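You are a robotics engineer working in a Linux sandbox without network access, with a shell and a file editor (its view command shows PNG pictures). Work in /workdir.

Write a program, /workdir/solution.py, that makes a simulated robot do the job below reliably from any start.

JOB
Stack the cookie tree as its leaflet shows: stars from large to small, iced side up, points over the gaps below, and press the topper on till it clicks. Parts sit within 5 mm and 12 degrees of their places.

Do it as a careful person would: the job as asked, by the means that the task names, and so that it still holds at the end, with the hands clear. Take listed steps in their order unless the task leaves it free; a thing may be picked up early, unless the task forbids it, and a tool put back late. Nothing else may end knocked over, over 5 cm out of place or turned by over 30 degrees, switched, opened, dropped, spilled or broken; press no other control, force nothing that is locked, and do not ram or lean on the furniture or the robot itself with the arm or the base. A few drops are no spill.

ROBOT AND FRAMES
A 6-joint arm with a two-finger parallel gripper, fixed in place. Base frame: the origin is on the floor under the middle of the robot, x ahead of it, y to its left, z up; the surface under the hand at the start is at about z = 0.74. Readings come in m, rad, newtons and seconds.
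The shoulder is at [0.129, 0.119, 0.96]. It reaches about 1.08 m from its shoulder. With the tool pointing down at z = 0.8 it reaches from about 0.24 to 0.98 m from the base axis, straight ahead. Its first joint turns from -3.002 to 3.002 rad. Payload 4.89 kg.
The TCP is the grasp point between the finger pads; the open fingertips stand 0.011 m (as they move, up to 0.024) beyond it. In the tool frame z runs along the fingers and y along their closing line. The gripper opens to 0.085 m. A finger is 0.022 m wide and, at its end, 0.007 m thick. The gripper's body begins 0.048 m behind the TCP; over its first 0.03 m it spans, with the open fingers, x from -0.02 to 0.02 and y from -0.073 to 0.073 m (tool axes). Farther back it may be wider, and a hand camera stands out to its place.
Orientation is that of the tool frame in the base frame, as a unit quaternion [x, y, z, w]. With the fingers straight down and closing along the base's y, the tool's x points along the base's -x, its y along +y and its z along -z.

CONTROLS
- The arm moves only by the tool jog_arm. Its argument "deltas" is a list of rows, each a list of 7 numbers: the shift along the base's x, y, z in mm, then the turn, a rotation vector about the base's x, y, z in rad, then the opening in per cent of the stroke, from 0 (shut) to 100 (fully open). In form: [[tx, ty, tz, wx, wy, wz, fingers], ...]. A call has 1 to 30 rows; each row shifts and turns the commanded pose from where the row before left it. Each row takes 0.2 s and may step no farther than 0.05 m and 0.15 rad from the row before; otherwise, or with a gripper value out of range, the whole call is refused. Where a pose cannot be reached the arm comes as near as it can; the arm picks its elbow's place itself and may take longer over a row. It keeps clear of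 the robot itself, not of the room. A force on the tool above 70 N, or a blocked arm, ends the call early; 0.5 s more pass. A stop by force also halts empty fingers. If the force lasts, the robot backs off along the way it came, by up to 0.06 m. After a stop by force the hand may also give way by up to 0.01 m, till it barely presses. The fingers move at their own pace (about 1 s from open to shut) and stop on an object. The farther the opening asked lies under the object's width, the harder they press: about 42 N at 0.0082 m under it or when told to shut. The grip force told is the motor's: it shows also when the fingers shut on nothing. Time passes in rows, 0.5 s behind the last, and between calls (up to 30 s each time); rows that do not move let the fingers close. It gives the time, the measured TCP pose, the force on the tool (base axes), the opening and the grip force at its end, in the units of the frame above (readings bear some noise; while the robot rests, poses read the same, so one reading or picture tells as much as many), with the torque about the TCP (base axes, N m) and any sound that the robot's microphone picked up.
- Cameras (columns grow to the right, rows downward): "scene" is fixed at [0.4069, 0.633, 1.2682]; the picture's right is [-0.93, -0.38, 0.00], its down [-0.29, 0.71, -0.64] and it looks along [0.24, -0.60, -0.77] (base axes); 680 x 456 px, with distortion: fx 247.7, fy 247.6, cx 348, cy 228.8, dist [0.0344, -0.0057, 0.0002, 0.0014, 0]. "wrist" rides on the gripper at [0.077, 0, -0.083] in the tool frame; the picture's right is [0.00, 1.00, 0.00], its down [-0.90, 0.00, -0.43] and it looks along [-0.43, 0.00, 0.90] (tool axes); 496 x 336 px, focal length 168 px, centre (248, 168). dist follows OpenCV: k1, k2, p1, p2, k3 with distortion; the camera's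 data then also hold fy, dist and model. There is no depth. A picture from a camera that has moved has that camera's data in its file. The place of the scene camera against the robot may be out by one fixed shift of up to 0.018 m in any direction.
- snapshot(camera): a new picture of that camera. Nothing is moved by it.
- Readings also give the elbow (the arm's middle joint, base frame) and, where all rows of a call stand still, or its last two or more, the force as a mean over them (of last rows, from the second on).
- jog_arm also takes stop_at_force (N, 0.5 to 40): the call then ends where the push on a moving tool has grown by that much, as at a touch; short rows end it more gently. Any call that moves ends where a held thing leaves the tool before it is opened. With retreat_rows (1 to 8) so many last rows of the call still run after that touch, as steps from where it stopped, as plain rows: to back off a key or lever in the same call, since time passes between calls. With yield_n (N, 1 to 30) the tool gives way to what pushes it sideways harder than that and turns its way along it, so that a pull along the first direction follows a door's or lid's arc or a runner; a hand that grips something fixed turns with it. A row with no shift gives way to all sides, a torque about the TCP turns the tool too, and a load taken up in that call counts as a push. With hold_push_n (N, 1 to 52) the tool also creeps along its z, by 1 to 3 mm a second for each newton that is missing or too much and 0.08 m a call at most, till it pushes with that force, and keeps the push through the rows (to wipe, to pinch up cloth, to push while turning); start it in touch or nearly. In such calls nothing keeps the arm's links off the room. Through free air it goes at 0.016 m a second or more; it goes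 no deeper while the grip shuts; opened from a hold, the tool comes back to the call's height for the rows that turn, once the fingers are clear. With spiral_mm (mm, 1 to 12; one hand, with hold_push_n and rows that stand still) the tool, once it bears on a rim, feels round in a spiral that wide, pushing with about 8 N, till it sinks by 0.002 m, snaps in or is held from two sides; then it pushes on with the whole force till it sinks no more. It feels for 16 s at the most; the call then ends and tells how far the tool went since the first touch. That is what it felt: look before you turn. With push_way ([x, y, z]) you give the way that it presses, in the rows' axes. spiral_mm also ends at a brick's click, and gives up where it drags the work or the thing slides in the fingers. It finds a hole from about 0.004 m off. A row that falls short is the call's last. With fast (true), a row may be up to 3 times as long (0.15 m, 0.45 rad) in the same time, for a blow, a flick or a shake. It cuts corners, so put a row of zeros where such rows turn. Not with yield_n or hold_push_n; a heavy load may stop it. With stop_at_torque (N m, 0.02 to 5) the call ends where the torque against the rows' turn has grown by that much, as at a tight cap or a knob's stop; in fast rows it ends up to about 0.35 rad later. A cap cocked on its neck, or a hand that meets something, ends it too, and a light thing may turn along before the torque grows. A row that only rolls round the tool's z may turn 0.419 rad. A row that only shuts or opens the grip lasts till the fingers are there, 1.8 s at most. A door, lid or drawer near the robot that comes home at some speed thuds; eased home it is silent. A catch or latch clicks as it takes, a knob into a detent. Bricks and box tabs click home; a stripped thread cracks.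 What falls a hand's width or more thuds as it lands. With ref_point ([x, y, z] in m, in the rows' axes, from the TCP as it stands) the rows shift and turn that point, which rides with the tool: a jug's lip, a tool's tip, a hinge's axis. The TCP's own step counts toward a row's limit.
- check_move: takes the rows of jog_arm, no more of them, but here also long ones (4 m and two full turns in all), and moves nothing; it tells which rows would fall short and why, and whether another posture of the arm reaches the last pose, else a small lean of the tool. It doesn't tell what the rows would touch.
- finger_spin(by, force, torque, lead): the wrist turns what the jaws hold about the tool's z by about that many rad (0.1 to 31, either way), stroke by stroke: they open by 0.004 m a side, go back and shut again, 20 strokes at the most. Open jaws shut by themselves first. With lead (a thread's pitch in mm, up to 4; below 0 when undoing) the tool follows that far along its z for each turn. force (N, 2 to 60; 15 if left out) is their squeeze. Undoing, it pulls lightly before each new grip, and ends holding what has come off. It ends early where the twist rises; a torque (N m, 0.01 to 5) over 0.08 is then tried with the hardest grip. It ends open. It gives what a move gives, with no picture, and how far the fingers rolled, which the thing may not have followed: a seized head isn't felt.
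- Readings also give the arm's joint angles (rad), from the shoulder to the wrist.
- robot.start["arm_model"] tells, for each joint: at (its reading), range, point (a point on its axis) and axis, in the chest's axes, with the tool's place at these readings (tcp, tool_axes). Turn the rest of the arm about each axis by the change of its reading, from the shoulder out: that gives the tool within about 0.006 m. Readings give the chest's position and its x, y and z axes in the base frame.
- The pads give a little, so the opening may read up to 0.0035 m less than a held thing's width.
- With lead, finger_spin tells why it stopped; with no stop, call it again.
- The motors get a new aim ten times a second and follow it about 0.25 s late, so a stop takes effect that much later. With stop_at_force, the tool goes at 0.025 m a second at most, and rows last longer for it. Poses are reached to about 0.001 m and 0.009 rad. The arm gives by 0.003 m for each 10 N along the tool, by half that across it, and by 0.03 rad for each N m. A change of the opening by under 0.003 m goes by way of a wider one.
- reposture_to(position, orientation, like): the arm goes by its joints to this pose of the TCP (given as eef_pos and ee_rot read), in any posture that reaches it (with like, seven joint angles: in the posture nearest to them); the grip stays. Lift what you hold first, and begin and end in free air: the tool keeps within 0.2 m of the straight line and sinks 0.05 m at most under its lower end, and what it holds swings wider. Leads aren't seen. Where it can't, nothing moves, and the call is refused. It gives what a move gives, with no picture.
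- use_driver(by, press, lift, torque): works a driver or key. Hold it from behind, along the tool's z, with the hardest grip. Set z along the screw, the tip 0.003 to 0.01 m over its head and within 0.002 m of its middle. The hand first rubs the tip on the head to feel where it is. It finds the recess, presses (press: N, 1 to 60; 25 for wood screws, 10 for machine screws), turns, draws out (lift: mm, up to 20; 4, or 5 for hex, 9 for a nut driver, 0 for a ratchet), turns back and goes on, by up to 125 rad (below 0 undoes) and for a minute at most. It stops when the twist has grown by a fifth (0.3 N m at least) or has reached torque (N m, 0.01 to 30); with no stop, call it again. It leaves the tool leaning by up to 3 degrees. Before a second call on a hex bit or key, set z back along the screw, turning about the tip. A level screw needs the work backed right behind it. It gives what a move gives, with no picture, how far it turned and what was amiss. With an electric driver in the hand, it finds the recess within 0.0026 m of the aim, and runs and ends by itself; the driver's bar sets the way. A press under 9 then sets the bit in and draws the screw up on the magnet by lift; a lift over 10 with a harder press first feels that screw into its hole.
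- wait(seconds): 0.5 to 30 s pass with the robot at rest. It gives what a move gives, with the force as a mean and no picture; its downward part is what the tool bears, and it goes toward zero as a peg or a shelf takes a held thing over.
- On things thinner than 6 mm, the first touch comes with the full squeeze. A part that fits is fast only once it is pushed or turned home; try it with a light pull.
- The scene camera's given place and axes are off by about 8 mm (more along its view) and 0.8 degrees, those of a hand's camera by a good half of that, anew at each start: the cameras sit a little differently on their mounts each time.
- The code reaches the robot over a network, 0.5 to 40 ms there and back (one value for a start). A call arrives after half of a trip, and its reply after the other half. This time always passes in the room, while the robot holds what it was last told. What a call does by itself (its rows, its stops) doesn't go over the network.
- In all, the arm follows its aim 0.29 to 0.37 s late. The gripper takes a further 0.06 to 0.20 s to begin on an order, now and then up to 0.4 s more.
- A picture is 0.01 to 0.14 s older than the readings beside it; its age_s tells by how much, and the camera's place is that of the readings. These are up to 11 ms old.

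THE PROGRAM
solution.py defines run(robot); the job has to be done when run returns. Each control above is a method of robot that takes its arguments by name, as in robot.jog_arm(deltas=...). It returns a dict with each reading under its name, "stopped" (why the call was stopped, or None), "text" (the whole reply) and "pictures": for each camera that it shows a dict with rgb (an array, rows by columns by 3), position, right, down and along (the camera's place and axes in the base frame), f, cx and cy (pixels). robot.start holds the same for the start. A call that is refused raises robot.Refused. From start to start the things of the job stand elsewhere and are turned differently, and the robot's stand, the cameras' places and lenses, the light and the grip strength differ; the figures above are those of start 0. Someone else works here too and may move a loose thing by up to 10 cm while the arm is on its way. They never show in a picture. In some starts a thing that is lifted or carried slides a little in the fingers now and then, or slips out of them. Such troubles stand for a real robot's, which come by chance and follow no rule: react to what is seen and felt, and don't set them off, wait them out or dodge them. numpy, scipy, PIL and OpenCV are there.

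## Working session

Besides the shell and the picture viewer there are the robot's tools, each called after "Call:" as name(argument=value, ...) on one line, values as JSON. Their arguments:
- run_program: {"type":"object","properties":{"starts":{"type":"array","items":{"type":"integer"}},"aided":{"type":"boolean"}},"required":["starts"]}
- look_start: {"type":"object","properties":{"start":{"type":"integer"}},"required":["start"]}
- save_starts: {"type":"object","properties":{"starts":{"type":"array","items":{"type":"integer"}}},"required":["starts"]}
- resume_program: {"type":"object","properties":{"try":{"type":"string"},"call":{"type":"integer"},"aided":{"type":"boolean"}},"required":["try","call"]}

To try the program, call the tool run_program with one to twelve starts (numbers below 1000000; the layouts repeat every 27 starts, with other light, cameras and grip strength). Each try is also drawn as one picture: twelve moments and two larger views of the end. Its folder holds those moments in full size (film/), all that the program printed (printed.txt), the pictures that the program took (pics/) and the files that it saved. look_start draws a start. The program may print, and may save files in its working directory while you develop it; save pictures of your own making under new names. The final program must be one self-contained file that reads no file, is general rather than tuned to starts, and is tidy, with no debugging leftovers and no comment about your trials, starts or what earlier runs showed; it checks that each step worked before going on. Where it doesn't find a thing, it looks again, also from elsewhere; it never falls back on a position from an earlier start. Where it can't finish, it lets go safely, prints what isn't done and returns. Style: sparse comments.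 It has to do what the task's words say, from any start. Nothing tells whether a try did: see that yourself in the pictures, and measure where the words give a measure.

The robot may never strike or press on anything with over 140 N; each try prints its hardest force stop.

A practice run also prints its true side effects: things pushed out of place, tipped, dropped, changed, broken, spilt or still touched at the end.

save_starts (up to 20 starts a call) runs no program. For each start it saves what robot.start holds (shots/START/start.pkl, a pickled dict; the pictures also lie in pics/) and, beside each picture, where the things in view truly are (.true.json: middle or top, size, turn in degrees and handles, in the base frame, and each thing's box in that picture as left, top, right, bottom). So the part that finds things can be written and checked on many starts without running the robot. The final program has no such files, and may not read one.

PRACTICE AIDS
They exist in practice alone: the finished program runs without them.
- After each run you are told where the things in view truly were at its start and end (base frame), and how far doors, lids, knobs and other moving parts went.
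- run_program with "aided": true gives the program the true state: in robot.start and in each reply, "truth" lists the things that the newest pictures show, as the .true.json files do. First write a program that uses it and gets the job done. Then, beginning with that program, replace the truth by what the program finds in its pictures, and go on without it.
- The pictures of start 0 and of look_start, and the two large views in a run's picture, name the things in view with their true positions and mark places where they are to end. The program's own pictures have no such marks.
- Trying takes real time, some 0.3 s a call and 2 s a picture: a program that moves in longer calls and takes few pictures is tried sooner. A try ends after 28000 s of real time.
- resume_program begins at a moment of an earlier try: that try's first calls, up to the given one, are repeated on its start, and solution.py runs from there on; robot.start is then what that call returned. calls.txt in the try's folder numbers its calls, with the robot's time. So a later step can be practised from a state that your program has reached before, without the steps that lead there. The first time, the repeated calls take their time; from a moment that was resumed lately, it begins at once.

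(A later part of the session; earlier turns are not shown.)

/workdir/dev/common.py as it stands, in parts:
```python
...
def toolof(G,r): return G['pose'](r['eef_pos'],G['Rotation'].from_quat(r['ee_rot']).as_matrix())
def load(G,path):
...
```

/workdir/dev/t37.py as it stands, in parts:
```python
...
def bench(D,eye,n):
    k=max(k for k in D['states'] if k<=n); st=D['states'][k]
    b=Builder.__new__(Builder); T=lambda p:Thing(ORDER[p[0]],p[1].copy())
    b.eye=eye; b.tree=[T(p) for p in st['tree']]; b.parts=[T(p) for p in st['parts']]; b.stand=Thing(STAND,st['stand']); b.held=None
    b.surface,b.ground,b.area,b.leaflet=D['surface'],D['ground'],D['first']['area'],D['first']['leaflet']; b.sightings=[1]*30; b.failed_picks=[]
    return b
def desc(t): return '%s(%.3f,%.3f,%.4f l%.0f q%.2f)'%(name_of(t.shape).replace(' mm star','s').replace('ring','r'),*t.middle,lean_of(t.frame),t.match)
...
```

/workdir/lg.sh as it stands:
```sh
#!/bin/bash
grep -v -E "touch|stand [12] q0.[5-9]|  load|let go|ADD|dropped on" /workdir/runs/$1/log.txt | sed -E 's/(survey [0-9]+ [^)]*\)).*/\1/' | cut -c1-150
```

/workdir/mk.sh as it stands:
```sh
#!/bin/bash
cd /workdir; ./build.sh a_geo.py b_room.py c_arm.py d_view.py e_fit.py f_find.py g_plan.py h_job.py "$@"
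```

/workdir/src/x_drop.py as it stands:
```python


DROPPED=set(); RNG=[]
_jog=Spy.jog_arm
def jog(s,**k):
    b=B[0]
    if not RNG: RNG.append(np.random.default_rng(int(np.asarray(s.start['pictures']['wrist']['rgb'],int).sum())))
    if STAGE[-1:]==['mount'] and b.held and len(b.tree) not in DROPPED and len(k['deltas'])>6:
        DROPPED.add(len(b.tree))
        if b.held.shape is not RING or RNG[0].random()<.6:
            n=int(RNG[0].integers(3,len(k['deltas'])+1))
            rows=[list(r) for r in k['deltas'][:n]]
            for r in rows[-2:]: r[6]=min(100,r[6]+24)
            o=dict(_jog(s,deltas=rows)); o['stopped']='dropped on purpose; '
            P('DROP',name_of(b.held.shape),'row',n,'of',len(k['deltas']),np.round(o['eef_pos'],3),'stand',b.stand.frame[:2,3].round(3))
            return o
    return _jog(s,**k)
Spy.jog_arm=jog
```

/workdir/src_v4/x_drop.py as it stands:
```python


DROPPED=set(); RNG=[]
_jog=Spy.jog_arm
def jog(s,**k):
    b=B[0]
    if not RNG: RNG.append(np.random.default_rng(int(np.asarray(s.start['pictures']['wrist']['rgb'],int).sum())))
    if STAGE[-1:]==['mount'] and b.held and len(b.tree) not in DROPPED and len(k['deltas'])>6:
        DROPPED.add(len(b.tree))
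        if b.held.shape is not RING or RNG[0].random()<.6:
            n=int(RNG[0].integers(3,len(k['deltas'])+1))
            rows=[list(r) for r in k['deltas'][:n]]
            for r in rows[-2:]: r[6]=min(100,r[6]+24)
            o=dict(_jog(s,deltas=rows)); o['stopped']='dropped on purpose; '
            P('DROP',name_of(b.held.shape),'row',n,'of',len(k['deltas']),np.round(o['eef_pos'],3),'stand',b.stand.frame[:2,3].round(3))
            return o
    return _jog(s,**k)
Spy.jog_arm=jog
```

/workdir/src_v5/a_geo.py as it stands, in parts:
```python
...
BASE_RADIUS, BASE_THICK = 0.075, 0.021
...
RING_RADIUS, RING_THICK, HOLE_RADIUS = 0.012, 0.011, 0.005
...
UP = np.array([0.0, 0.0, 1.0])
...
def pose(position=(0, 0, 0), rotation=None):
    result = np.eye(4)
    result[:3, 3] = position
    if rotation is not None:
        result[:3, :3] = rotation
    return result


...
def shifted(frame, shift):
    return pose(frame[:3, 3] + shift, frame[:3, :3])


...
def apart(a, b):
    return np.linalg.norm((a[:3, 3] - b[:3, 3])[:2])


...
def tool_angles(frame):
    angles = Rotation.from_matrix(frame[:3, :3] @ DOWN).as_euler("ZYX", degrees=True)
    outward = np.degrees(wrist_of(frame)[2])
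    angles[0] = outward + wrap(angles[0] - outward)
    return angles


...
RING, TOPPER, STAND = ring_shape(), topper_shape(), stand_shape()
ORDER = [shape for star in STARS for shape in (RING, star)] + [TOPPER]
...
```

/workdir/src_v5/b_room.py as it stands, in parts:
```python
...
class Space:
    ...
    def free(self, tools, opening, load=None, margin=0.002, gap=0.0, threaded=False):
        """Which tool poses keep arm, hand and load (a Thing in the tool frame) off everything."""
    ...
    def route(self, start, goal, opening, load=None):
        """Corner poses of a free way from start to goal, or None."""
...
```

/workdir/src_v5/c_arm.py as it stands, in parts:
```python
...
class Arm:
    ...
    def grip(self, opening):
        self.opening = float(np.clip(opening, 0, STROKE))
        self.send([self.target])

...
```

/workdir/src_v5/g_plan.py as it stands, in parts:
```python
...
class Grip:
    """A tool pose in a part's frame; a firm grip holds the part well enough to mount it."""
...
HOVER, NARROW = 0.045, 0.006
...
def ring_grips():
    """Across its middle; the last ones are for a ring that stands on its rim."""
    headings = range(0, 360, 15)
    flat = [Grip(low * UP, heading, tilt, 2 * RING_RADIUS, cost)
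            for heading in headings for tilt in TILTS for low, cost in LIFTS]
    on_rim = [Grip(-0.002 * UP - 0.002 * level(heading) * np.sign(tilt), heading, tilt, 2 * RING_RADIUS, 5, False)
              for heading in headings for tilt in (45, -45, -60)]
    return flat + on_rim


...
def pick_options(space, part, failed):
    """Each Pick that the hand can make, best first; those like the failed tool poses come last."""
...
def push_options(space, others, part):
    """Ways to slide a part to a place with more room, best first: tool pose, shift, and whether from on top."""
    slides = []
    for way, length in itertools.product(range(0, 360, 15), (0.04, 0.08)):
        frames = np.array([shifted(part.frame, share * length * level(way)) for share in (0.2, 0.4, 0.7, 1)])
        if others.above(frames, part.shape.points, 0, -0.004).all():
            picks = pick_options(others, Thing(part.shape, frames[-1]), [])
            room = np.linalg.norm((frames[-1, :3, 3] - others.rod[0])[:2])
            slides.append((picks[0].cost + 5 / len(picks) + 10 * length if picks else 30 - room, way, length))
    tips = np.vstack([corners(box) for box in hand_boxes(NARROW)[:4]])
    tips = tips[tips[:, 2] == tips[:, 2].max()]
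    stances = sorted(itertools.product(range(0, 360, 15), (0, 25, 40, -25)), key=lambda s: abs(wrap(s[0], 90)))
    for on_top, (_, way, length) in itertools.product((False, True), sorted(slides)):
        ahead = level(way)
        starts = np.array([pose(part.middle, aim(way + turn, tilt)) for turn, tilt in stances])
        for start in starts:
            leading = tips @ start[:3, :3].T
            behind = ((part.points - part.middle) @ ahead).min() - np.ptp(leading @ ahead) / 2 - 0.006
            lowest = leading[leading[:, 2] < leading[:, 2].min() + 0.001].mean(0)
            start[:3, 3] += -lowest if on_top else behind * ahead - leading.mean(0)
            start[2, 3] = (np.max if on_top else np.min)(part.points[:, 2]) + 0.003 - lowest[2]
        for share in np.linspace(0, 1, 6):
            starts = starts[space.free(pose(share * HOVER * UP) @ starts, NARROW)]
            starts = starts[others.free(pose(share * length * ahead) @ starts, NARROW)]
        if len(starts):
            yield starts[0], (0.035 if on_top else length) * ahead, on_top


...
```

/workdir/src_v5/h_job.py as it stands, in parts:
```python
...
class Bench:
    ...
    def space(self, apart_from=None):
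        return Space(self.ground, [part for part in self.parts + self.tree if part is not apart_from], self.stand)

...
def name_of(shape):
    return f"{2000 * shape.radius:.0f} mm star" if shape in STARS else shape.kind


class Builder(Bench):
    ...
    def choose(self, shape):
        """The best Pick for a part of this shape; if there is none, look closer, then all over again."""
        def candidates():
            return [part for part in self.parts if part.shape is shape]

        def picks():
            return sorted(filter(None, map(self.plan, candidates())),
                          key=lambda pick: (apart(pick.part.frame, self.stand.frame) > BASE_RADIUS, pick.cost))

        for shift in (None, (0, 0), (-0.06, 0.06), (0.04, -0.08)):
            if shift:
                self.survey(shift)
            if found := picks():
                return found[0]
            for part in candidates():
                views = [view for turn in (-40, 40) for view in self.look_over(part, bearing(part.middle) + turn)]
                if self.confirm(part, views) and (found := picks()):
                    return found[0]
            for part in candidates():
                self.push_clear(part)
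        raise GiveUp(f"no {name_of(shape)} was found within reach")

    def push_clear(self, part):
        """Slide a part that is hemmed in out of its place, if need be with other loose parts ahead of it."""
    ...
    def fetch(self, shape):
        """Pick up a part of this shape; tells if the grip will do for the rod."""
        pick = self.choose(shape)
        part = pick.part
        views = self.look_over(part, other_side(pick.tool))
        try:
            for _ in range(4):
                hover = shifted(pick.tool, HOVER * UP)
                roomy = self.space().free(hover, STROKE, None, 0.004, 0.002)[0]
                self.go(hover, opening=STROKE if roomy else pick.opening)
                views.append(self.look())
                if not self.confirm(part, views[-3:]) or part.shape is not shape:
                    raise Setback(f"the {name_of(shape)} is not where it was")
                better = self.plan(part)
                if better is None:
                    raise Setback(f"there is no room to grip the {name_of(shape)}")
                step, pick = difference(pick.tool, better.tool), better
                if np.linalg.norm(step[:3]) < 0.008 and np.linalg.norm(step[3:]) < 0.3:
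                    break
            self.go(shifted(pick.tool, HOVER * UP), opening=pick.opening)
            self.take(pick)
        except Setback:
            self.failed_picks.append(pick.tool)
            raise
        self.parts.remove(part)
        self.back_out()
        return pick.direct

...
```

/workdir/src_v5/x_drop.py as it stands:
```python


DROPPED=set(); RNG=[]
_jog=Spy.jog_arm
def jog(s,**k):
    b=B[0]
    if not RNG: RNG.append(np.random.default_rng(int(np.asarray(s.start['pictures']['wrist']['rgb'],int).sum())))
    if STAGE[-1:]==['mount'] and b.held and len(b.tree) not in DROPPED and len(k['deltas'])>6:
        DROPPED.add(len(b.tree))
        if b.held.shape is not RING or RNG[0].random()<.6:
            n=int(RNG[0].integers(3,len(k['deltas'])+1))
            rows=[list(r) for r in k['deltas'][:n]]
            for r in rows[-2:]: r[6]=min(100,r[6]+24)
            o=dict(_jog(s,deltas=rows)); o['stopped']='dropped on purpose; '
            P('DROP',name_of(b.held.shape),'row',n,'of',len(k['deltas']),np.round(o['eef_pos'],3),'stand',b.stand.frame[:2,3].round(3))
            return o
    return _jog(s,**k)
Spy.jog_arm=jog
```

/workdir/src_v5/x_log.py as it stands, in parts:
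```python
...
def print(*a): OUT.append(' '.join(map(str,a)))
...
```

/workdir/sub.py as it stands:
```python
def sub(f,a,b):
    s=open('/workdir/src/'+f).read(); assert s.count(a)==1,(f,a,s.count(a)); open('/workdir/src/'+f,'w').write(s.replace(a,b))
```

Call:
run_program(starts=[54,55,56,57,58,59,60,61,62,63,64,65], aided=true)

```text
start 54: the program ran to its end; ended at 821 s after 424 calls; force stops 0; side effects: none; picture: runs/030_start54/film.png
truly, at the start (base frame, m): tree stand middle [0.688, 0.242, 0.849], turned 73.0 degrees; fondant ring middle [0.538, 0.403, 0.745], turned -68.0 degrees; star cookie middle [0.89, 0.529, 0.754], turned -176.0 degrees; fondant ring middle [0.82, 0.215, 0.745], turned -80.0 degrees; star cookie middle [0.915, -0.162, 0.754], turned -141.0 degrees; fondant ring middle [0.664, 0.678, 0.745], turned -15.0 degrees; star cookie middle [0.892, 0.107, 0.752], turned -18.0 degrees; fondant ring middle [0.665, 0.618, 0.753], turned 112.0 degrees; star cookie middle [0.884, 0.412, 0.754], turned -14.0 degrees; fondant ring middle [0.587, 0.44, 0.745], turned 71.0 degrees; star cookie middle [0.784, -0.124, 0.754], turned 8.0 degrees; fondant ring middle [0.767, -0.046, 0.753], turned 57.0 degrees; star cookie middle [0.563, 0.529, 0.746], turned 22.0 degrees; fondant ring middle [0.612, -0.05, 0.745], turned 66.0 degrees; star cookie middle [0.731, 0.685, 0.746], turned 17.0 degrees; fondant ring middle [0.587, -0.14, 0.745], turned 144.0 degrees
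truly, at the end (base frame, m): tree stand middle [0.688, 0.242, 0.849], turned 73.0 degrees; star cookie middle [0.688, 0.242, 0.779], turned -150.0 degrees; fondant ring middle [0.689, 0.241, 0.927], turned -127.0 degrees; star cookie middle [0.688, 0.241, 0.802], turned -120.0 degrees; star cookie middle [0.688, 0.241, 0.824], turned -30.0 degrees; star cookie middle [0.689, 0.242, 0.847], turned -60.0 degrees; star cookie middle [0.687, 0.241, 0.87], turned 30.0 degrees; star cookie middle [0.688, 0.242, 0.893], turned 0.0 degrees; fondant ring middle [0.688, 0.241, 0.904], turned 68.0 degrees; star cookie middle [0.688, 0.241, 0.916], turned -30.0 degrees; star cookie middle [0.688, 0.242, 0.939], turned -60.0 degrees; sugar topper middle [0.688, 0.242, 0.97], turned 90.0 degrees
[424 821s] END 17 cpu 50

start 55: the program ran to its end; ended at 874 s after 485 calls; force stops 0; side effects: none; picture: runs/030_start55/film.png
truly, at the start (base frame, m): tree stand middle [0.784, 0.033, 0.849], turned -87.0 degrees; fondant ring middle [0.723, 0.186, 0.753], turned 32.0 degrees; star cookie middle [0.782, 0.441, 0.753], turned -155.0 degrees; fondant ring middle [0.912, 0.308, 0.753], turned -141.0 degrees; star cookie middle [1.032, -0.283, 0.751], turned 108.0 degrees; fondant ring middle [0.888, 0.406, 0.753], turned 17.0 degrees; star cookie middle [0.948, -0.112, 0.754], turned 17.0 degrees; fondant ring middle [0.622, 0.287, 0.75], turned -21.0 degrees; star cookie middle [0.944, 0.068, 0.746], turned 127.0 degrees; fondant ring middle [0.56, -0.193, 0.745], turned 154.0 degrees; star cookie middle [0.844, -0.278, 0.754], turned 43.0 degrees; fondant ring middle [0.66, -0.067, 0.745], turned 10.0 degrees; star cookie middle [0.857,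 0.193, 0.754], turned -48.0 degrees; fondant ring middle [0.701, -0.226, 0.752], turned -83.0 degrees; star cookie middle [0.74, 0.295, 0.754], turned 89.0 degrees; fondant ring middle [0.728, -0.377, 0.745], turned 115.0 degrees
truly, at the end (base frame, m): tree stand middle [0.784, 0.033, 0.849], turned -87.0 degrees; star cookie middle [0.785, 0.033, 0.779], turned 150.0 degrees; star cookie middle [0.785, 0.033, 0.802], turned -180.0 degrees; star cookie middle [0.784, 0.033, 0.824], turned 30.0 degrees; star cookie middle [0.784, 0.032, 0.847], turned 180.0 degrees; star cookie middle [0.784, 0.033, 0.87], turned 89.0 degrees; star cookie middle [0.784, 0.033, 0.893], turned -60.0 degrees; star cookie middle [0.784, 0.033, 0.916], turned 90.0 degrees; star cookie middle [0.783, 0.033, 0.939], turned -180.0 degrees; sugar topper middle [0.784, 0.033, 0.97], turned -90.0 degrees
Trying again: the ring is not where it was.
Trying again: the ring is not where it was.
[485 874s] END 17 cpu 51

start 56: the program ran to its end; ended at 965 s after 535 calls; force stops 0; side effects: none; picture: runs/030_start56/film.png
truly, at the start (base frame, m): tree stand middle [0.65, 0.19, 0.849], turned -90.0 degrees; fondant ring middle [0.47, 0.44, 0.745], turned 173.0 degrees; star cookie middle [0.76, 0.527, 0.754], turned -136.0 degrees; fondant ring middle [0.417, 0.32, 0.745], turned 160.0 degrees; star cookie middle [0.78, -0.188, 0.754], turned 93.0 degrees; fondant ring middle [0.516, 0.088, 0.745], turned 36.0 degrees; star cookie middle [0.815, -0.034, 0.754], turned -92.0 degrees; fondant ring middle [0.849, 0.14, 0.745], turned 106.0 degrees; star cookie middle [0.81, 0.262, 0.75], turned 34.0 degrees; fondant ring middle [0.519, -0.164, 0.745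], turned 100.0 degrees; star cookie middle [0.678, -0.017, 0.754], turned -121.0 degrees; fondant ring middle [0.445, 0.253, 0.745], turned -90.0 degrees; star cookie middle [0.611, 0.41, 0.754], turned -17.0 degrees; fondant ring middle [0.695, -0.248, 0.745], turned -98.0 degrees; star cookie middle [0.498, 0.592, 0.746], turned 20.0 degrees; fondant ring middle [0.667, -0.1, 0.753], turned 79.0 degrees
truly, at the end (base frame, m): tree stand middle [0.65, 0.19, 0.849], turned -90.0 degrees; star cookie middle [0.649, 0.19, 0.779], turned -150.0 degrees; star cookie middle [0.651, 0.19, 0.802], turned 120.0 degrees; star cookie middle [0.649, 0.189, 0.824], turned -90.0 degrees; star cookie middle [0.65, 0.189, 0.847], turned -1.0 degrees; star cookie middle [0.65, 0.19, 0.87], turned -90.0 degrees; star cookie middle [0.649, 0.19, 0.893], turned -64.0 degrees; star cookie middle [0.651, 0.189, 0.916], turned -30.0 degrees; star cookie middle [0.65, 0.189, 0.939], turned 0.0 degrees; sugar topper middle [0.65, 0.19, 0.97], turned 90.0 degrees
Trying again: stopped in row 4: the held thing left the tool.
[535 965s] END 17 cpu 57

start 57: the program ran to its end; ended at 822 s after 456 calls; force stops 0; side effects: none; picture: runs/030_start57/film.png
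truly, at the start (base frame, m): tree stand middle [0.669, 0.244, 0.849], turned -82.0 degrees; fondant ring middle [0.7, 0.519, 0.753], turned 147.0 degrees; star cookie middle [0.729, 0.653, 0.751], turned -151.0 degrees; fondant ring middle [0.474, 0.376, 0.745], turned -136.0 degrees; star cookie middle [0.758, -0.177, 0.754], turned -105.0 degrees; fondant ring middle [0.559, 0.495, 0.753], turned -64.0 degrees; star cookie middle [0.813, 0.071, 0.754], turned 89.0 degrees; fondant ring middle [0.528, 0.431, 0.745], turned 77.0 degrees; star cookie middle [0.799, 0.435, 0.754], turned 14.0 degrees; fondant ring middle [0.824, 0.302, 0.745], turned 38.0 degrees; star cookie middle [0.589, -0.178, 0.751], turned -94.0 degrees; fondant ring middle [0.641, -0.094, 0.753], turned -21.0 degrees; star cookie middle [0.479, 0.26, 0.746], turned -55.0 degrees; fondant ring middle [0.465, 0.041, 0.745], turned 82.0 degrees; star cookie middle [0.439, 0.587, 0.746], turned 94.0 degrees; fondant ring middle [0.836, -0.074, 0.751], turned -78.0 degrees
truly, at the end (base frame, m): tree stand middle [0.669, 0.244, 0.849], turned -82.0 degrees; star cookie middle [0.668, 0.244, 0.779], turned 150.0 degrees; star cookie middle [0.669, 0.244, 0.802], turned -61.0 degrees; star cookie middle [0.668, 0.244, 0.824], turned 90.0 degrees; star cookie middle [0.668, 0.244, 0.847], turned 60.0 degrees; star cookie middle [0.669, 0.245, 0.87], turned -30.0 degrees; star cookie middle [0.668, 0.244, 0.893], turned -60.0 degrees; star cookie middle [0.668, 0.243, 0.916], turned 30.0 degrees; star cookie middle [0.668, 0.245, 0.939], turned 0.0 degrees; sugar topper middle [0.669, 0.244, 0.97], turned 90.0 degrees
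Trying again: the ring is not where it was.
[456 822s] END 17 cpu 51

start 58: the program ran to its end; ended at 1140 s after 571 calls; force stops 0; side effects: none; picture: runs/030_start58/film.png
truly, at the start (base frame, m): tree stand middle [0.7, 0.19, 0.849], turned -90.0 degrees; fondant ring middle [0.629, 0.569, 0.753], turned -37.0 degrees; star cookie middle [0.884, 0.566, 0.754], turned 101.0 degrees; fondant ring middle [0.491, 0.318, 0.745], turned 77.0 degrees; star cookie middle [0.886, -0.157, 0.754], turned -134.0 degrees; fondant ring middle [0.537, 0.262, 0.745], turned -170.0 degrees; star cookie middle [0.858, 0.066, 0.754], turned 8.0 degrees; fondant ring middle [0.59, 0.239, 0.745], turned -41.0 degrees; star cookie middle [0.737, 0.399, 0.754], turned -50.0 degrees; fondant ring middle [0.554, -0.159, 0.745], turned 122.0 degrees; star cookie middle [0.725, -0.14, 0.754], turned 9.0 degrees; fondant ring middle [0.484, -0.151, 0.745], turned -31.0 degrees; star cookie middle [0.567, 0.147, 0.746], turned 76.0 degrees; fondant ring middle [0.854, 0.216, 0.745], turned -118.0 degrees; star cookie middle [0.873, 0.366, 0.754], turned 16.0 degrees; fondant ring middle [0.632, -0.197, 0.75], turned -170.0 degrees
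truly, at the end (base frame, m): tree stand middle [0.762, 0.197, 0.849], turned -91.0 degrees; star cookie middle [0.761, 0.196, 0.779], turned 90.0 degrees; star cookie middle [0.762, 0.196, 0.802], turned -120.0 degrees; star cookie middle [0.761, 0.196, 0.824], turned 30.0 degrees; star cookie middle [0.761, 0.196, 0.847], turned -60.0 degrees; star cookie middle [0.761, 0.197, 0.87], turned 30.0 degrees; star cookie middle [0.762, 0.196, 0.893], turned 60.0 degrees; star cookie middle [0.762, 0.196, 0.916], turned 30.0 degrees; star cookie middle [0.762, 0.197, 0.939], turned 120.0 degrees; sugar topper middle [0.762, 0.197, 0.97], turned -90.0 degrees; pastry board middle [0.755, 0.435, 0.744], turned -90.0 degrees; pastry board middle [0.755, -0.055, 0.744], turned -90.0 degrees
Trying again: the ring had to be pushed clear.
Trying again: there is no room to grip the ring.
Trying again: there is no room to grip the ring.
Trying again: there is no room to grip the ring.
Trying again: there is no room to grip the ring.
[571 1140s] END 17 cpu 67

start 59: the program ran to its end; ended at 822 s after 453 calls; force stops 0; side effects: none; picture: runs/030_start59/film.png
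truly, at the start (base frame, m): tree stand middle [0.641, 0.18, 0.849], turned -94.0 degrees; fondant ring middle [0.517, 0.482, 0.745], turned -49.0 degrees; star cookie middle [0.788, 0.584, 0.752], turned 7.0 degrees; fondant ring middle [0.812, 0.457, 0.753], turned -180.0 degrees; star cookie middle [0.85, -0.189, 0.754], turned 60.0 degrees; fondant ring middle [0.756, 0.256, 0.745], turned 100.0 degrees; star cookie middle [0.683, -0.209, 0.752], turned 99.0 degrees; fondant ring middle [0.406, 0.274, 0.745], turned -149.0 degrees; star cookie middle [0.831, 0.356, 0.754], turned 91.0 degrees; fondant ring middle [0.475, 0.307, 0.745], turned -94.0 degrees; star cookie middle [0.381, -0.045, 0.746], turned 57.0 degrees; fondant ring middle [0.416, 0.032, 0.745], turned -2.0 degrees; star cookie middle [0.675, 0.35, 0.754], turned 32.0 degrees; fondant ring middle [0.666, 0.069, 0.753], turned 140.0 degrees; star cookie middle [0.425, 0.455, 0.746], turned -177.0 degrees; fondant ring middle [0.651, -0.035, 0.753], turned 107.0 degrees
truly, at the end (base frame, m): tree stand middle [0.641, 0.18, 0.849], turned -94.0 degrees; star cookie middle [0.641, 0.18, 0.779], turned -30.0 degrees; star cookie middle [0.642, 0.18, 0.802], turned 120.0 degrees; fondant ring middle [0.641, 0.18, 0.927], turned -8.0 degrees; star cookie middle [0.641, 0.18, 0.824], turned 90.0 degrees; star cookie middle [0.641, 0.18, 0.847], turned 119.0 degrees; star cookie middle [0.642, 0.179, 0.87], turned 30.0 degrees; fondant ring middle [0.642, 0.18, 0.904], turned 39.0 degrees; star cookie middle [0.642, 0.18, 0.893], turned 0.0 degrees; star cookie middle [0.641, 0.18, 0.916], turned 150.0 degrees; star cookie middle [0.641, 0.179, 0.939], turned -180.0 degrees; sugar topper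 middle [0.641, 0.18, 0.97], turned 90.0 degrees
[453 822s] END 17 cpu 50

start 60: the program ran to its end; ended at 936 s after 522 calls; force stops 0; side effects: none; picture: runs/030_start60/film.png
truly, at the start (base frame, m): tree stand middle [0.622, 0.184, 0.849], turned 88.0 degrees; fondant ring middle [0.752, 0.525, 0.753], turned 82.0 degrees; star cookie middle [0.593, 0.431, 0.753], turned 164.0 degrees; fondant ring middle [0.901, 0.63, 0.745], turned -49.0 degrees; star cookie middle [0.605, -0.202, 0.746], turned 128.0 degrees; fondant ring middle [0.606, 0.325, 0.753], turned 84.0 degrees; star cookie middle [0.794, 0.019, 0.754], turned -92.0 degrees; fondant ring middle [0.8, 0.633, 0.745], turned 128.0 degrees; star cookie middle [0.867, 0.178, 0.746], turned 13.0 degrees; fondant ring middle [0.916, -0.163, 0.753], turned -38.0 degrees; star cookie middle [0.783, -0.209, 0.751], turned 20.0 degrees; fondant ring middle [0.832, -0.082, 0.753], turned 45.0 degrees; star cookie middle [0.9, 0.278, 0.751], turned 178.0 degrees; fondant ring middle [0.885, 0.027, 0.753], turned 160.0 degrees; star cookie middle [0.718, 0.444, 0.754], turned 84.0 degrees; fondant ring middle [0.596, 0.07, 0.745], turned 104.0 degrees
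truly, at the end (base frame, m): tree stand middle [0.622, 0.184, 0.849], turned 88.0 degrees; star cookie middle [0.622, 0.184, 0.779], turned 149.0 degrees; star cookie middle [0.622, 0.185, 0.802], turned 180.0 degrees; star cookie middle [0.622, 0.184, 0.824], turned -90.0 degrees; star cookie middle [0.622, 0.184, 0.847], turned -1.0 degrees; star cookie middle [0.621, 0.184, 0.87], turned 30.0 degrees; star cookie middle [0.622, 0.184, 0.893], turned 179.0 degrees; star cookie middle [0.621, 0.184, 0.916], turned 91.0 degrees; star cookie middle [0.622, 0.185, 0.939], turned -180.0 degrees; sugar topper middle [0.622, 0.184, 0.97], turned -90.0 degrees
Trying again: the ring is not where it was.
Trying again: the ring had to be pushed clear.
[522 936s] END 17 cpu 62

start 61: the program ran to its end; ended at 843 s after 462 calls; force stops 0; side effects: none; picture: runs/030_start61/film.png
truly, at the start (base frame, m): tree stand middle [0.525, 0.245, 0.849], turned 174.0 degrees; fondant ring middle [0.688, 0.272, 0.745], turned -134.0 degrees; star cookie middle [0.769, 0.56, 0.754], turned -134.0 degrees; fondant ring middle [0.533, 0.422, 0.753], turned -93.0 degrees; star cookie middle [0.791, -0.117, 0.754], turned 81.0 degrees; fondant ring middle [0.6, 0.376, 0.753], turned 27.0 degrees; star cookie middle [0.77, 0.123, 0.754], turned -78.0 degrees; fondant ring middle [0.773, 0.313, 0.745], turned 95.0 degrees; star cookie middle [0.765, 0.414, 0.754], turned -148.0 degrees; fondant ring middle [0.655, 0.203, 0.745], turned -39.0 degrees; star cookie middle [0.364, 0.032, 0.746], turned 29.0 degrees; fondant ring middle [0.455, 0.061, 0.745], turned -90.0 degrees; star cookie middle [0.427, 0.586, 0.746], turned -106.0 degrees; fondant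 ring middle [0.631, -0.025, 0.753], turned -8.0 degrees; star cookie middle [0.596, 0.625, 0.753], turned 93.0 degrees; fondant ring middle [0.615, 0.063, 0.753], turned 10.0 degrees
truly, at the end (base frame, m): tree stand middle [0.525, 0.245, 0.849], turned 174.0 degrees; star cookie middle [0.526, 0.244, 0.779], turned -149.0 degrees; star cookie middle [0.525, 0.246, 0.802], turned 120.0 degrees; star cookie middle [0.525, 0.245, 0.824], turned -90.0 degrees; star cookie middle [0.525, 0.245, 0.847], turned -180.0 degrees; star cookie middle [0.525, 0.245, 0.87], turned -30.0 degrees; star cookie middle [0.525, 0.244, 0.893], turned -120.0 degrees; star cookie middle [0.525, 0.244, 0.916], turned 30.0 degrees; star cookie middle [0.524, 0.245, 0.939], turned -120.0 degrees; sugar topper middle [0.525, 0.245, 0.97], turned -90.0 degrees
[462 843s] END 17 cpu 51

start 62: the program ran to its end; ended at 933 s after 536 calls; force stops 0; side effects: none; picture: runs/030_start62/film.png
truly, at the start (base frame, m): tree stand middle [0.633, 0.045, 0.849], turned -92.0 degrees; fondant ring middle [0.553, 0.173, 0.753], turned 121.0 degrees; star cookie middle [0.858, 0.438, 0.746], turned -65.0 degrees; fondant ring middle [0.359, 0.139, 0.745], turned 136.0 degrees; star cookie middle [0.749, -0.287, 0.754], turned -160.0 degrees; fondant ring middle [0.751, 0.103, 0.745], turned 77.0 degrees; star cookie middle [0.706, -0.152, 0.754], turned 84.0 degrees; fondant ring middle [0.426, 0.173, 0.745], turned -91.0 degrees; star cookie middle [0.7, 0.227, 0.754], turned 2.0 degrees; fondant ring middle [0.456, -0.011, 0.745], turned -44.0 degrees; star cookie middle [0.41, -0.326, 0.746], turned -105.0 degrees; fondant ring middle [0.63, -0.33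, 0.753], turned -112.0 degrees; star cookie middle [0.595, 0.328, 0.754], turned -98.0 degrees; fondant ring middle [0.614, -0.282, 0.753], turned -83.0 degrees; star cookie middle [0.411, 0.382, 0.746], turned 88.0 degrees; fondant ring middle [0.466, -0.208, 0.745], turned -76.0 degrees
truly, at the end (base frame, m): tree stand middle [0.633, 0.045, 0.849], turned -92.0 degrees; star cookie middle [0.634, 0.045, 0.779], turned -91.0 degrees; star cookie middle [0.633, 0.046, 0.802], turned -121.0 degrees; star cookie middle [0.632, 0.046, 0.824], turned 93.0 degrees; star cookie middle [0.633, 0.045, 0.847], turned 0.0 degrees; star cookie middle [0.633, 0.044, 0.87], turned -30.0 degrees; star cookie middle [0.633, 0.045, 0.893], turned -120.0 degrees; star cookie middle [0.633, 0.045, 0.916], turned 30.0 degrees; star cookie middle [0.632, 0.046, 0.939], turned 60.0 degrees; sugar topper middle [0.633, 0.045, 0.97], turned -89.0 degrees
Trying again: stopped in row 14: the held thing left the tool.
[536 934s] END 17 cpu 57

start 63: the program ran to its end; ended at 828 s after 428 calls; force stops 0; side effects: none; picture: runs/030_start63/film.png
truly, at the start (base frame, m): tree stand middle [0.65, 0.09, 0.849], turned -90.0 degrees; fondant ring middle [0.597, 0.308, 0.753], turned -29.0 degrees; star cookie middle [0.815, 0.416, 0.754], turned 141.0 degrees; fondant ring middle [0.405, 0.23, 0.745], turned 140.0 degrees; star cookie middle [0.489, -0.157, 0.746], turned 124.0 degrees; fondant ring middle [0.654, 0.318, 0.753], turned 36.0 degrees; star cookie middle [0.793, -0.001, 0.754], turned 172.0 degrees; fondant ring middle [0.503, 0.068, 0.745], turned 3.0 degrees; star cookie middle [0.8, 0.2, 0.754], turned 132.0 degrees; fondant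 ring middle [0.543, 0.156, 0.745], turned 158.0 degrees; star cookie middle [0.421, 0.087, 0.746], turned 119.0 degrees; fondant ring middle [0.687, -0.064, 0.753], turned -99.0 degrees; star cookie middle [0.533, 0.265, 0.751], turned 89.0 degrees; fondant ring middle [0.778, -0.281, 0.751], turned -137.0 degrees; star cookie middle [0.686, 0.461, 0.753], turned 49.0 degrees; fondant ring middle [0.715, -0.282, 0.751], turned -71.0 degrees
truly, at the end (base frame, m): tree stand middle [0.65, 0.09, 0.849], turned -90.0 degrees; star cookie middle [0.65, 0.09, 0.779], turned 150.0 degrees; star cookie middle [0.65, 0.09, 0.802], turned 180.0 degrees; star cookie middle [0.65, 0.09, 0.824], turned 150.0 degrees; star cookie middle [0.65, 0.091, 0.847], turned -180.0 degrees; star cookie middle [0.65, 0.09, 0.87], turned 150.0 degrees; star cookie middle [0.65, 0.09, 0.893], turned 60.0 degrees; star cookie middle [0.649, 0.09, 0.916], turned 30.0 degrees; fondant ring middle [0.649, 0.09, 0.927], turned 4.0 degrees; star cookie middle [0.649, 0.091, 0.939], turned -120.0 degrees; sugar topper middle [0.65, 0.09, 0.97], turned 90.0 degrees; pastry board middle [0.702, 0.321, 0.744], turned -90.0 degrees
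[428 828s] END 17 cpu 48

start 64: the program ran to its end; ended at 886 s after 487 calls; force stops 0; side effects: none; picture: runs/030_start64/film.png
truly, at the start (base frame, m): tree stand middle [0.591, 0.177, 0.849], turned -90.0 degrees; fondant ring middle [0.403, 0.475, 0.745], turned 78.0 degrees; star cookie middle [0.803, 0.517, 0.754], turned 157.0 degrees; fondant ring middle [0.599, 0.631, 0.745], turned -91.0 degrees; star cookie middle [0.69, -0.229, 0.754], turned -140.0 degrees; fondant ring middle [0.46, 0.376, 0.745], turned -42.0 degrees; star cookie middle [0.748, 0.137, 0.746], turned -86.0 degrees; fondant ring middle [0.407, 0.113, 0.745], turned 75.0 degrees; star cookie middle [0.721, 0.369, 0.754], turned -1.0 degrees; fondant ring middle [0.438, 0.305, 0.745], turned -110.0 degrees; star cookie middle [0.387, -0.106, 0.746], turned 80.0 degrees; fondant ring middle [0.66, 0.009, 0.753], turned 90.0 degrees; star cookie middle [0.609, 0.324, 0.754], turned 32.0 degrees; fondant ring middle [0.652, -0.054, 0.753], turned 145.0 degrees; star cookie middle [0.655, 0.51, 0.754], turned 33.0 degrees; fondant ring middle [0.509, -0.039, 0.751], turned -85.0 degrees
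truly, at the end (base frame, m): tree stand middle [0.591, 0.177, 0.849], turned -90.0 degrees; star cookie middle [0.592, 0.177, 0.779], turned 150.0 degrees; star cookie middle [0.591, 0.176, 0.802], turned -121.0 degrees; star cookie middle [0.591, 0.177, 0.824], turned -150.0 degrees; star cookie middle [0.592, 0.176, 0.847], turned -1.0 degrees; star cookie middle [0.59, 0.176, 0.87], turned 31.0 degrees; star cookie middle [0.59, 0.177, 0.893], turned 0.0 degrees; star cookie middle [0.591, 0.177, 0.916], turned -30.0 degrees; star cookie middle [0.592, 0.177, 0.939], turned -180.0 degrees; sugar topper middle [0.591, 0.177, 0.97], turned -90.0 degrees
[333 612s]   TURN 64 mm star
Trying again: the 64 mm star had to be put right.
[487 886s] END 17 cpu 50

start 65: the program ran to its end; ended at 884 s after 500 calls; force stops 0; side effects: none; picture: runs/030_start65/film.png
truly, at the start (base frame, m): tree stand middle [0.65, 0.09, 0.849], turned -90.0 degrees; fondant ring middle [0.662, 0.335, 0.753], turned 156.0 degrees; star cookie middle [0.816, 0.482, 0.754], turned 75.0 degrees; fondant ring middle [0.679, 0.263, 0.753], turned -74.0 degrees; star cookie middle [0.853, -0.247, 0.754], turned 18.0 degrees; fondant ring middle [0.654, 0.529, 0.745], turned -110.0 degrees; star cookie middle [0.78, -0.085, 0.754], turned -37.0 degrees; fondant ring middle [0.545, 0.132, 0.745], turned 83.0 degrees; star cookie middle [0.79, 0.289, 0.754], turned 10.0 degrees; fondant ring middle [0.637, -0.047, 0.753], turned 164.0 degrees; star cookie middle [0.474, -0.289, 0.746], turned 91.0 degrees; fondant ring middle [0.511, 0.026, 0.745], turned 160.0 degrees; star cookie middle [0.429, 0.083, 0.746], turned 39.0 degrees; fondant ring middle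 [0.595, -0.225, 0.753], turned 57.0 degrees; star cookie middle [0.432, 0.42, 0.746], turned 146.0 degrees; fondant ring middle [0.696, -0.367, 0.745], turned -150.0 degrees
truly, at the end (base frame, m): tree stand middle [0.65, 0.09, 0.849], turned -90.0 degrees; star cookie middle [0.65, 0.09, 0.779], turned 30.0 degrees; star cookie middle [0.651, 0.09, 0.802], turned 59.0 degrees; star cookie middle [0.651, 0.09, 0.824], turned -30.0 degrees; star cookie middle [0.65, 0.09, 0.847], turned 0.0 degrees; fondant ring middle [0.65, 0.091, 0.927], turned 178.0 degrees; star cookie middle [0.65, 0.09, 0.87], turned 150.0 degrees; star cookie middle [0.649, 0.091, 0.893], turned 0.0 degrees; star cookie middle [0.65, 0.09, 0.916], turned 90.0 degrees; star cookie middle [0.649, 0.091, 0.939], turned -120.0 degrees; sugar topper middle [0.65, 0.09, 0.97], turned 90.0 degrees
Trying again: the ring is not where it was.
[500 884s] END 17 cpu 54
```

```bash
cd /workdir; for s in 58 60; do echo == $s; ./lg.sh 030_start$s | grep -v -E "inspect True|tree surplus 0" | grep -B3 -A4 -E "Trying|PUSH|aside" | cut -c1-140; done; for s in 55 57 65; do echo == $s; grep -B3 -A1 -E "Trying" runs/030_start$s/log.txt | cut -c1-140; done
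```

```text
== 58
Trying again: the stand was moved.
[48 86s] keen 0.79
[48 86s] survey 17 r(0.537,0.262,0.7415 l2 q1.04)
[54 113s]   take r(0.491,0.317,0.7400 l0 q0.96) TRUE d[-0. -1.  0.] tilt 0 size 24
[58 120s]   fetched True style 34 24 1 ang [ 31. -34.  -0.] w 0.0242 off [ 0.2  0.  -0.2]
--
[350 663s]   fetched True style 20 24 1 ang [-54.   1.  18.] w 0.0222 off [ 1.2  0.  -0.2]
[371 705s]   take 54s(0.873,0.365,0.7480 l0 q0.82) TRUE d[-0. -1.  0.] tilt 0 size 54
[376 713s]   fetched True style 43 49 1 ang [ 16. -43.   0.] w 0.0488 off [-0.3  0.   0.5]
[393 747s]   PUSH? r(0.854,0.215,0.7400 l4 q1.03)
Trying again: the ring had to be pushed clear.
[405 777s]   inspect False 2 r(0.763,0.196,0.9205 l0 q0.32) q0.32 dyaw 1.0 dz -1.5
[419 801s] survey 3 r(0.854,0.242,0.7399 l6 q1.01)
Trying again: there is no room to grip the ring.
Trying again: there is no room to grip the ring.
Trying again: there is no room to grip the ring.
Trying again: there is no room to grip the ring.
[464 940s]   take r(0.853,0.243,0.7400 l0 q0.91) TRUE d[-1.  0.  1.] tilt 0 size 24
[468 947s]   fetched True style 20 24 1 ang [-135.  -20.   -0.] w 0.0220 off [-0.1  0.   0.5]
[496 1001s]   take 44s(0.697,-0.278,0.7400 l0 q0.68) 
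[503 1010s]   fetched True style 20 44 1 ang [-10. -20.   0.] w 0.0437 off [ 0.4  0.  -0.2]
[528 1052s]   take topper(0.582,-0.041,0.7538 l103 q0.74) 
[534 1060s]   fetched False style 36 32 6 ang [ -4. -38. -12.] w 0.0326 off [1.2 0.  0.6]
[541 1078s]   aside topper(0.638,-0.048,0.7480 l0 q0.00)
[553 1105s]   take topper(0.639,-0.049,0.7480 l0 q0.71) 
[558 1112s]   fetched True style 0 9 19 ang [-1. -0.  0.] w 0.0097 off [-0.2  0.   0.4]
[571 1140s] END 17 cpu 67
== 60
[24 39s] keen 1.00
[24 39s] survey 17 r(0.832,-0.082,0.7485 l1 q0.89)
Trying again: the ring is not where it was.
[35 81s]   take r(0.916,-0.163,0.7480 l0 q0.88) TRUE d[-0.  0.  1.] tilt 0 size 24
[42 90s]   fetched True style 34 24 1 ang [ -9. -34.  -0.] w 0.0233 off [ 0.7  0.  -0.2]
[68 138s]   take 114s(0.594,0.431,0.7475 l7 q0.80) TRUE d[-0.  0.  0.] tilt 7 size 114
[73 146s]   fetched True style 20 61 1 ang [ 15. -27.  -2.] w 0.0609 off [0.8 0.  0.2]
--
[347 637s]   fetched True style 20 24 1 ang [ 25. -20.   0.] w 0.0233 off [-0.   0.   0.9]
[366 669s]   take 54s(0.718,0.444,0.7480 l0 q0.83) TRUE d[-0.  0.  0.] tilt 0 size 54
[372 677s]   fetched True style 20 54 1 ang [ -6. -20.  -0.] w 0.0535 off [-0.   0.   1.1]
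[404 732s]   PUSH? r(0.901,0.630,0.7400 l0 q0.72)
Trying again: the ring had to be pushed clear.
[416 760s]   inspect False 2 r(0.621,0.185,0.9203 l0 q0.32) q0.32 dyaw -1.3 dz -1.7
[430 782s] survey 3 r(0.894,0.659,0.7394 l2 q0.87)
[436 796s]   take r(0.893,0.658,0.7400 l0 q0.79) TRUE d[-1.  0.  0.] tilt 0 size 24
[443 806s]   fetched True style 43 24 1 ang [ 40. -43.   0.] w 0.0224 off [1.2 0.  0.8]
== 55
[24 42s] keen 1.00
[24 42s] survey 17 r(0.912,0.309,0.7481 l2 q0.89) r(0.723,0.187,0.7488 l3 q0.89) r(0.888,0.406,0.7481 l1 q0.88) r(0.728,-0.377,0.7402 l1 q0.
[24 42s] ADD 0 ring
Trying again: the ring is not where it was.
[28 66s] ADD 0 ring
--
[289 542s]   let go at 74s(0.784,0.033,0.8644 l1 q0.00) F [-0.4, -0.1, 0.0] ang [ 30. -20.  -0.]
[292 545s]   inspect True 1 74s(0.784,0.033,0.8642 l0 q0.56) q0.56 dyaw -0.4 dz 0.2
[292 545s] ADD 10 ring
Trying again: the ring is not where it was.
[297 555s] ADD 10 ring
== 57
[221 423s]   let go at 84s(0.669,0.244,0.8437 l0 q0.00) F [-0.3, 0.5, 1.1] ang [  0. -21.  -0.]
[224 426s]   inspect True 1 84s(0.668,0.244,0.8415 l0 q0.57) q0.57 dyaw -0.5 dz 0.5
[224 426s] ADD 8 ring
Trying again: the ring is not where it was.
[228 433s] ADD 8 ring
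== 65
[24 39s] keen 0.62
[24 39s] survey 17 r(0.545,0.133,0.7420 l9 q1.13) r(0.654,0.530,0.7410 l6 q1.10) r(0.662,0.335,0.7494 l8 q1.06) r(0.595,-0.225,0.7508 l8 q1.
[24 39s] ADD 0 ring
Trying again: the ring is not where it was.
[28 62s] ADD 0 ring
```

```bash
cd /workdir; cat > dev/t64.py <<'E'
from t37 import *
import t37; globals().update(vars(t37))
for run,n in (('55',28),('55',297),('57',228),('65',28),('60',28)):
    D,eye=load(G,'/workdir/runs/030_start%s/D.pkl'%run)
    ks=sorted(D['states']); k1=min(k for k in ks if k>=n-1); k0=max(k for k in ks if k<k1)
    P=lambda k:[(p[0],p[1][:3,3]) for p in D['states'][k]['parts']]
    a=P(k0) or [(ORDER.index({name_of(s):s for s in ORDER}[nm]),f[:3,3]) for nm,f in D['first']['parts']]; b=P(k1)
    gone=[(i,p.round(3)) for i,p in a if all(np.linalg.norm(p-q)>.01 for _,q in b)]; new=[(i,p.round(3)) for i,p in b if all(np.linalg.norm(p-q)>.01 for _,q in a)]
    T=[x['centre'] for p in D['pics'] if k1-4<=p['n']<=k1 for x in p['truth'] if 'ring' in x['name']]
    print(run,k0,k1,'gone',gone,'new',new,'nearest truth',[min((np.linalg.norm((t-p)[:2]).round(3) for t in T),default=None) for _,p in gone+new])
E
OMP_NUM_THREADS=1 python dev/t64.py; sed -n '/^\[393 /,/^\[464 /p' runs/030_start58/log.txt | cut -c1-170
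```

```text
55 0 28 gone [(0, array([ 0.66 , -0.067,  0.74 ]))] new [(0, array([ 0.589, -0.028,  0.74 ]))] nearest truth [np.float64(0.0), np.float64(0.0)]
55 292 297 gone [(0, array([0.864, 0.398, 0.758]))] new [] nearest truth [np.float64(0.025)]
57 224 228 gone [(0, array([0.465, 0.041, 0.74 ]))] new [(0, array([0.381, 0.061, 0.74 ]))] nearest truth [np.float64(0.0), np.float64(0.001)]
65 0 28 gone [(0, array([0.545, 0.133, 0.742]))] new [(0, array([0.489, 0.212, 0.74 ]))] nearest truth [np.float64(0.001), np.float64(0.001)]
60 0 28 gone [(0, array([0.799, 0.634, 0.74 ]))] new [(0, array([0.741, 0.636, 0.74 ])), (0, array([0.882, 0.632, 0.743]))] nearest truth [np.float64(0.001), np.float64(0.001), np.float64(0.019)]
[393 747s]   PUSH? r(0.854,0.215,0.7400 l4 q1.03)
Trying again: the ring had to be pushed clear.
[405 777s]   stand 2 q0.71 [2.1 0.3]
[405 777s]   inspect False 2 r(0.763,0.196,0.9205 l0 q0.32) q0.32 dyaw 1.0 dz -1.5
[419 801s] survey 3 r(0.854,0.242,0.7399 l6 q1.01) topper(0.579,-0.038,0.7543 l99 q0.63) 44s(0.696,-0.276,0.7395 l6 q0.58)
[419 801s] ADD 14 ring
Trying again: there is no room to grip the ring.
[424 816s] ADD 14 ring
Trying again: there is no room to grip the ring.
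[434 846s] ADD 14 ring
Trying again: there is no room to grip the ring.
[444 876s] ADD 14 ring
Trying again: there is no room to grip the ring.
[453 905s] ADD 14 ring
[464 940s]   take r(0.853,0.243,0.7400 l0 q0.91) TRUE d[-1.  0.  1.] tilt 0 size 24
```

```bash
cd /workdir; cat > dev/t65.py <<'E'
from t37 import *
import t37; globals().update(vars(t37))
import types
D,eye=load(G,'/workdir/runs/030_start58/D.pkl')
print([k for k in D['states'] if 380<k<470])
for n in (0,)+tuple(k for k in D['states'] if 380<k<470):
    b=bench(D,eye,max(n,60)); b.turn=90.
    st=D['states'][max(k for k in D['states'] if k<=max(n,60))]
    b.arm=types.SimpleNamespace(target=st['target'])
    p=min((p for p in b.parts if p.shape is RING),key=lambda p:apart(p.frame,b.stand.frame)); sp=b.space(p)
    picks=pick_options(sp,p,[])
    print(n,len(b.tree),desc(p),b.stand.frame[:2,3].round(4),'from',st['target'][:3,3].round(3),tool_angles(st['target']).round(),len(picks),[(round(k.cost,1),int(tool_angles(k.tool)[0]),k.grip.style[0],bool(sp.route(st['target'],shifted(k.tool,HOVER*UP),k.opening))) for k in picks[:7]])
for n,k,o in D['log']:
    if 419<=n<=464: print(n,len(k['deltas']),np.round(o['eef_pos'],3),tool_angles(toolof(G,o)).round(),end=' | ')
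E
OMP_NUM_THREADS=1 python dev/t65.py
```

```text
[388, 397, 424, 434, 444, 453]Traceback (most recent call last):
  File "/workdir/dev/t65.py", line 10, in <module>
    p=min((p for p in b.parts if p.shape is RING),key=lambda p:apart(p.frame,b.stand.frame)); sp=b.space(p)
ValueError: min() iterable argument is empty
```

```bash
cd /workdir; sed -i 's/for n in (0,)+tuple/for n in (90,)+tuple/' dev/t65.py; OMP_NUM_THREADS=1 python dev/t65.py
```

```text
[388, 397, 424, 434, 444, 453]
90 1 r(0.854,0.215,0.7465 l3 q0.00) [0.7612 0.196 ] from [0.732 0.188 0.843] [ 15. -34.  -0.] 0 []
388 14 r(0.854,0.215,0.7465 l3 q0.00) [0.7612 0.196 ] from [0.713 0.168 0.977] [ 31. -53.  -0.] 0 []
397 14 r(0.854,0.215,0.7455 l4 q0.00) [0.7612 0.196 ] from [0.863 0.218 0.769] [-30.  25.   0.] 0 []
424 14 r(0.853,0.243,0.7458 l4 q0.00) [0.7622 0.1963] from [0.855 0.246 0.815] [-138.  -21.    6.] 0 []
434 14 r(0.853,0.243,0.7453 l4 q0.00) [0.7622 0.1963] from [0.856 0.245 0.813] [-128.  -20.   -0.] 0 []
444 14 r(0.853,0.243,0.7458 l3 q0.00) [0.7622 0.1963] from [0.856 0.245 0.813] [-125.  -20.   -0.] 0 []
453 14 r(0.853,0.243,0.7454 l3 q0.00) [0.7622 0.1963] from [0.856 0.245 0.813] [-126.  -20.    0.] 0 []
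420 30 [0.852 0.245 0.8  ] [-110.  -15.   -0.] | 421 1 [0.852 0.245 0.8  ] [-110.  -15.   -0.] | 423 11 [0.855 0.245 0.816] [-138.  -21.    6.] | 425 30 [0.869 0.249 0.854] [-23.  -0.  -0.] | 426 4 [0.852 0.245 0.842] [-23.  -0.  -0.] | 428 28 [0.854 0.242 0.842] [77. -0. -0.] | 430 30 [0.906 0.289 0.847] [-60. -13.  -0.] | 431 13 [0.849 0.273 0.801] [-80. -15.  -0.] | 433 13 [0.856 0.245 0.812] [-128.  -20.   -0.] | 435 30 [0.853 0.243 0.841] [-23.   0.  -0.] | 436 1 [0.853 0.243 0.841] [-23.   0.  -0.] | 438 28 [0.854 0.242 0.843] [77. -0. -0.] | 440 30 [0.87  0.249 0.894] [-61. -11.   0.] | 441 20 [0.854 0.244 0.8  ] [-116.  -15.    0.] | 443 6 [0.856 0.246 0.813] [-125.  -20.   -0.] | 445 30 [0.853 0.242 0.842] [-23.   0.   0.] | 447 28 [0.853 0.245 0.844] [77. -0.  0.] | 449 30 [0.87  0.248 0.893] [-58. -10.   0.] | 450 21 [0.854 0.243 0.799] [-118.  -15.   -0.] | 452 6 [0.856 0.245 0.813] [-126.  -20.   -0.] | 454 30 [0.852 0.243 0.842] [-23.   0.  -0.] | 456 28 [0.854 0.244 0.841] [77. -0.  0.] | 458 30 [0.853 0.242 0.943] [-42. -10.  -0.] | 459 21 [0.854 0.242 0.802] [-105.  -15.   -0.] | 461 10 [0.855 0.246 0.813] [-133.  -20.   -0.] | 463 1 [0.855 0.246 0.813] [-133.  -20.   -0.] | 464 4 [0.855 0.246 0.813] [-135.  -20.   -0.] | 
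```

```bash
cd /workdir; python - <<'E'
from sub import sub
sub('g_plan.py','''    """Across its middle; the last ones are for a ring that stands on its rim."""
''','''    """Across its middle; the last ones are for a ring behind the tree, or one that stands on its rim."""
''')
sub('g_plan.py','''    on_rim = [Grip(-0.002''','''    behind = [Grip(0.001 * UP, heading, tilt, 2 * RING_RADIUS, 2, False) for heading in headings for tilt in (-15, -28)]
    on_rim = [Grip(-0.002''')
sub('g_plan.py','return flat + on_rim','return flat + behind + on_rim')
sub('g_plan.py','''        for share in np.linspace(0, 1, 6):
            starts = starts[space.free(pose(share * HOVER * UP) @ starts, NARROW)]
            starts = starts[others.free(pose(share * length * ahead) @ starts, NARROW)]
        if len(starts):
            yield starts[0], (0.035 if on_top else length) * ahead, on_top
''','''        shift = (0.035 if on_top else length + 0.01) * ahead
        for share in np.linspace(0, 1, 6):
            starts = starts[space.free(pose(share * HOVER * UP) @ starts, NARROW)]
            starts = starts[others.free(pose(share * shift) @ starts, NARROW)]
        if len(starts):
            yield starts[0], shift, on_top
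''')
sub('h_job.py','''        """The best Pick for a part of this shape; if there is none, look closer, then all over again."""
''','''        """The best Pick for a part of this shape; if there is none, look closer, then all over again.

        Rings near the stand go first, before the tree grows in their way.
        """
''')
sub('h_job.py','''        def picks():
            return sorted(filter(None, map(self.plan, candidates())),
                          key=lambda pick: (apart(pick.part.frame, self.stand.frame) > BASE_RADIUS, pick.cost))
''','''        def rank(pick):
            return np.searchsorted([BASE_RADIUS, 0.12], apart(pick.part.frame, self.stand.frame)), pick.cost

        def picks():
            return sorted(filter(None, map(self.plan, candidates())), key=rank)
''')
sub('h_job.py','''                if better is None:
''','''                if better is None:
                    self.push_clear(part)
''')
E
sed -i 's/for n in (90,)+tuple(k for k in D\[.states.\] if 380<k<470)/for n in (90,150,250,388,424)/; /^for n,k,o in D/,$d' dev/t65.py; OMP_NUM_THREADS=1 python dev/t65.py
```

```text
[388, 397, 424, 434, 444, 453]
90 1 r(0.854,0.215,0.7465 l3 q0.00) [0.7612 0.196 ] from [0.732 0.188 0.843] [ 15. -34.  -0.] 1 [(np.float64(2.9), 14, -15, False)]
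150 4 r(0.854,0.215,0.7465 l3 q0.00) [0.7612 0.196 ] from [0.71  0.166 0.877] [ 30. -21.  -0.] 1 [(np.float64(2.9), 14, -15, False)]
250 8 r(0.854,0.215,0.7465 l3 q0.00) [0.7612 0.196 ] from [0.727 0.196 0.92 ] [ -0. -22.   0.] 1 [(np.float64(2.9), 14, -15, False)]
388 14 r(0.854,0.215,0.7465 l3 q0.00) [0.7612 0.196 ] from [0.713 0.168 0.977] [ 31. -53.  -0.] 0 []
424 14 r(0.853,0.243,0.7458 l4 q0.00) [0.7622 0.1963] from [0.855 0.246 0.815] [-138.  -21.    6.] 1 [(np.float64(4.8), -9, -15, True)]
```

```bash
cd /workdir; ./mk.sh x_log.py x_drop.py
```

```text
(no output)
```

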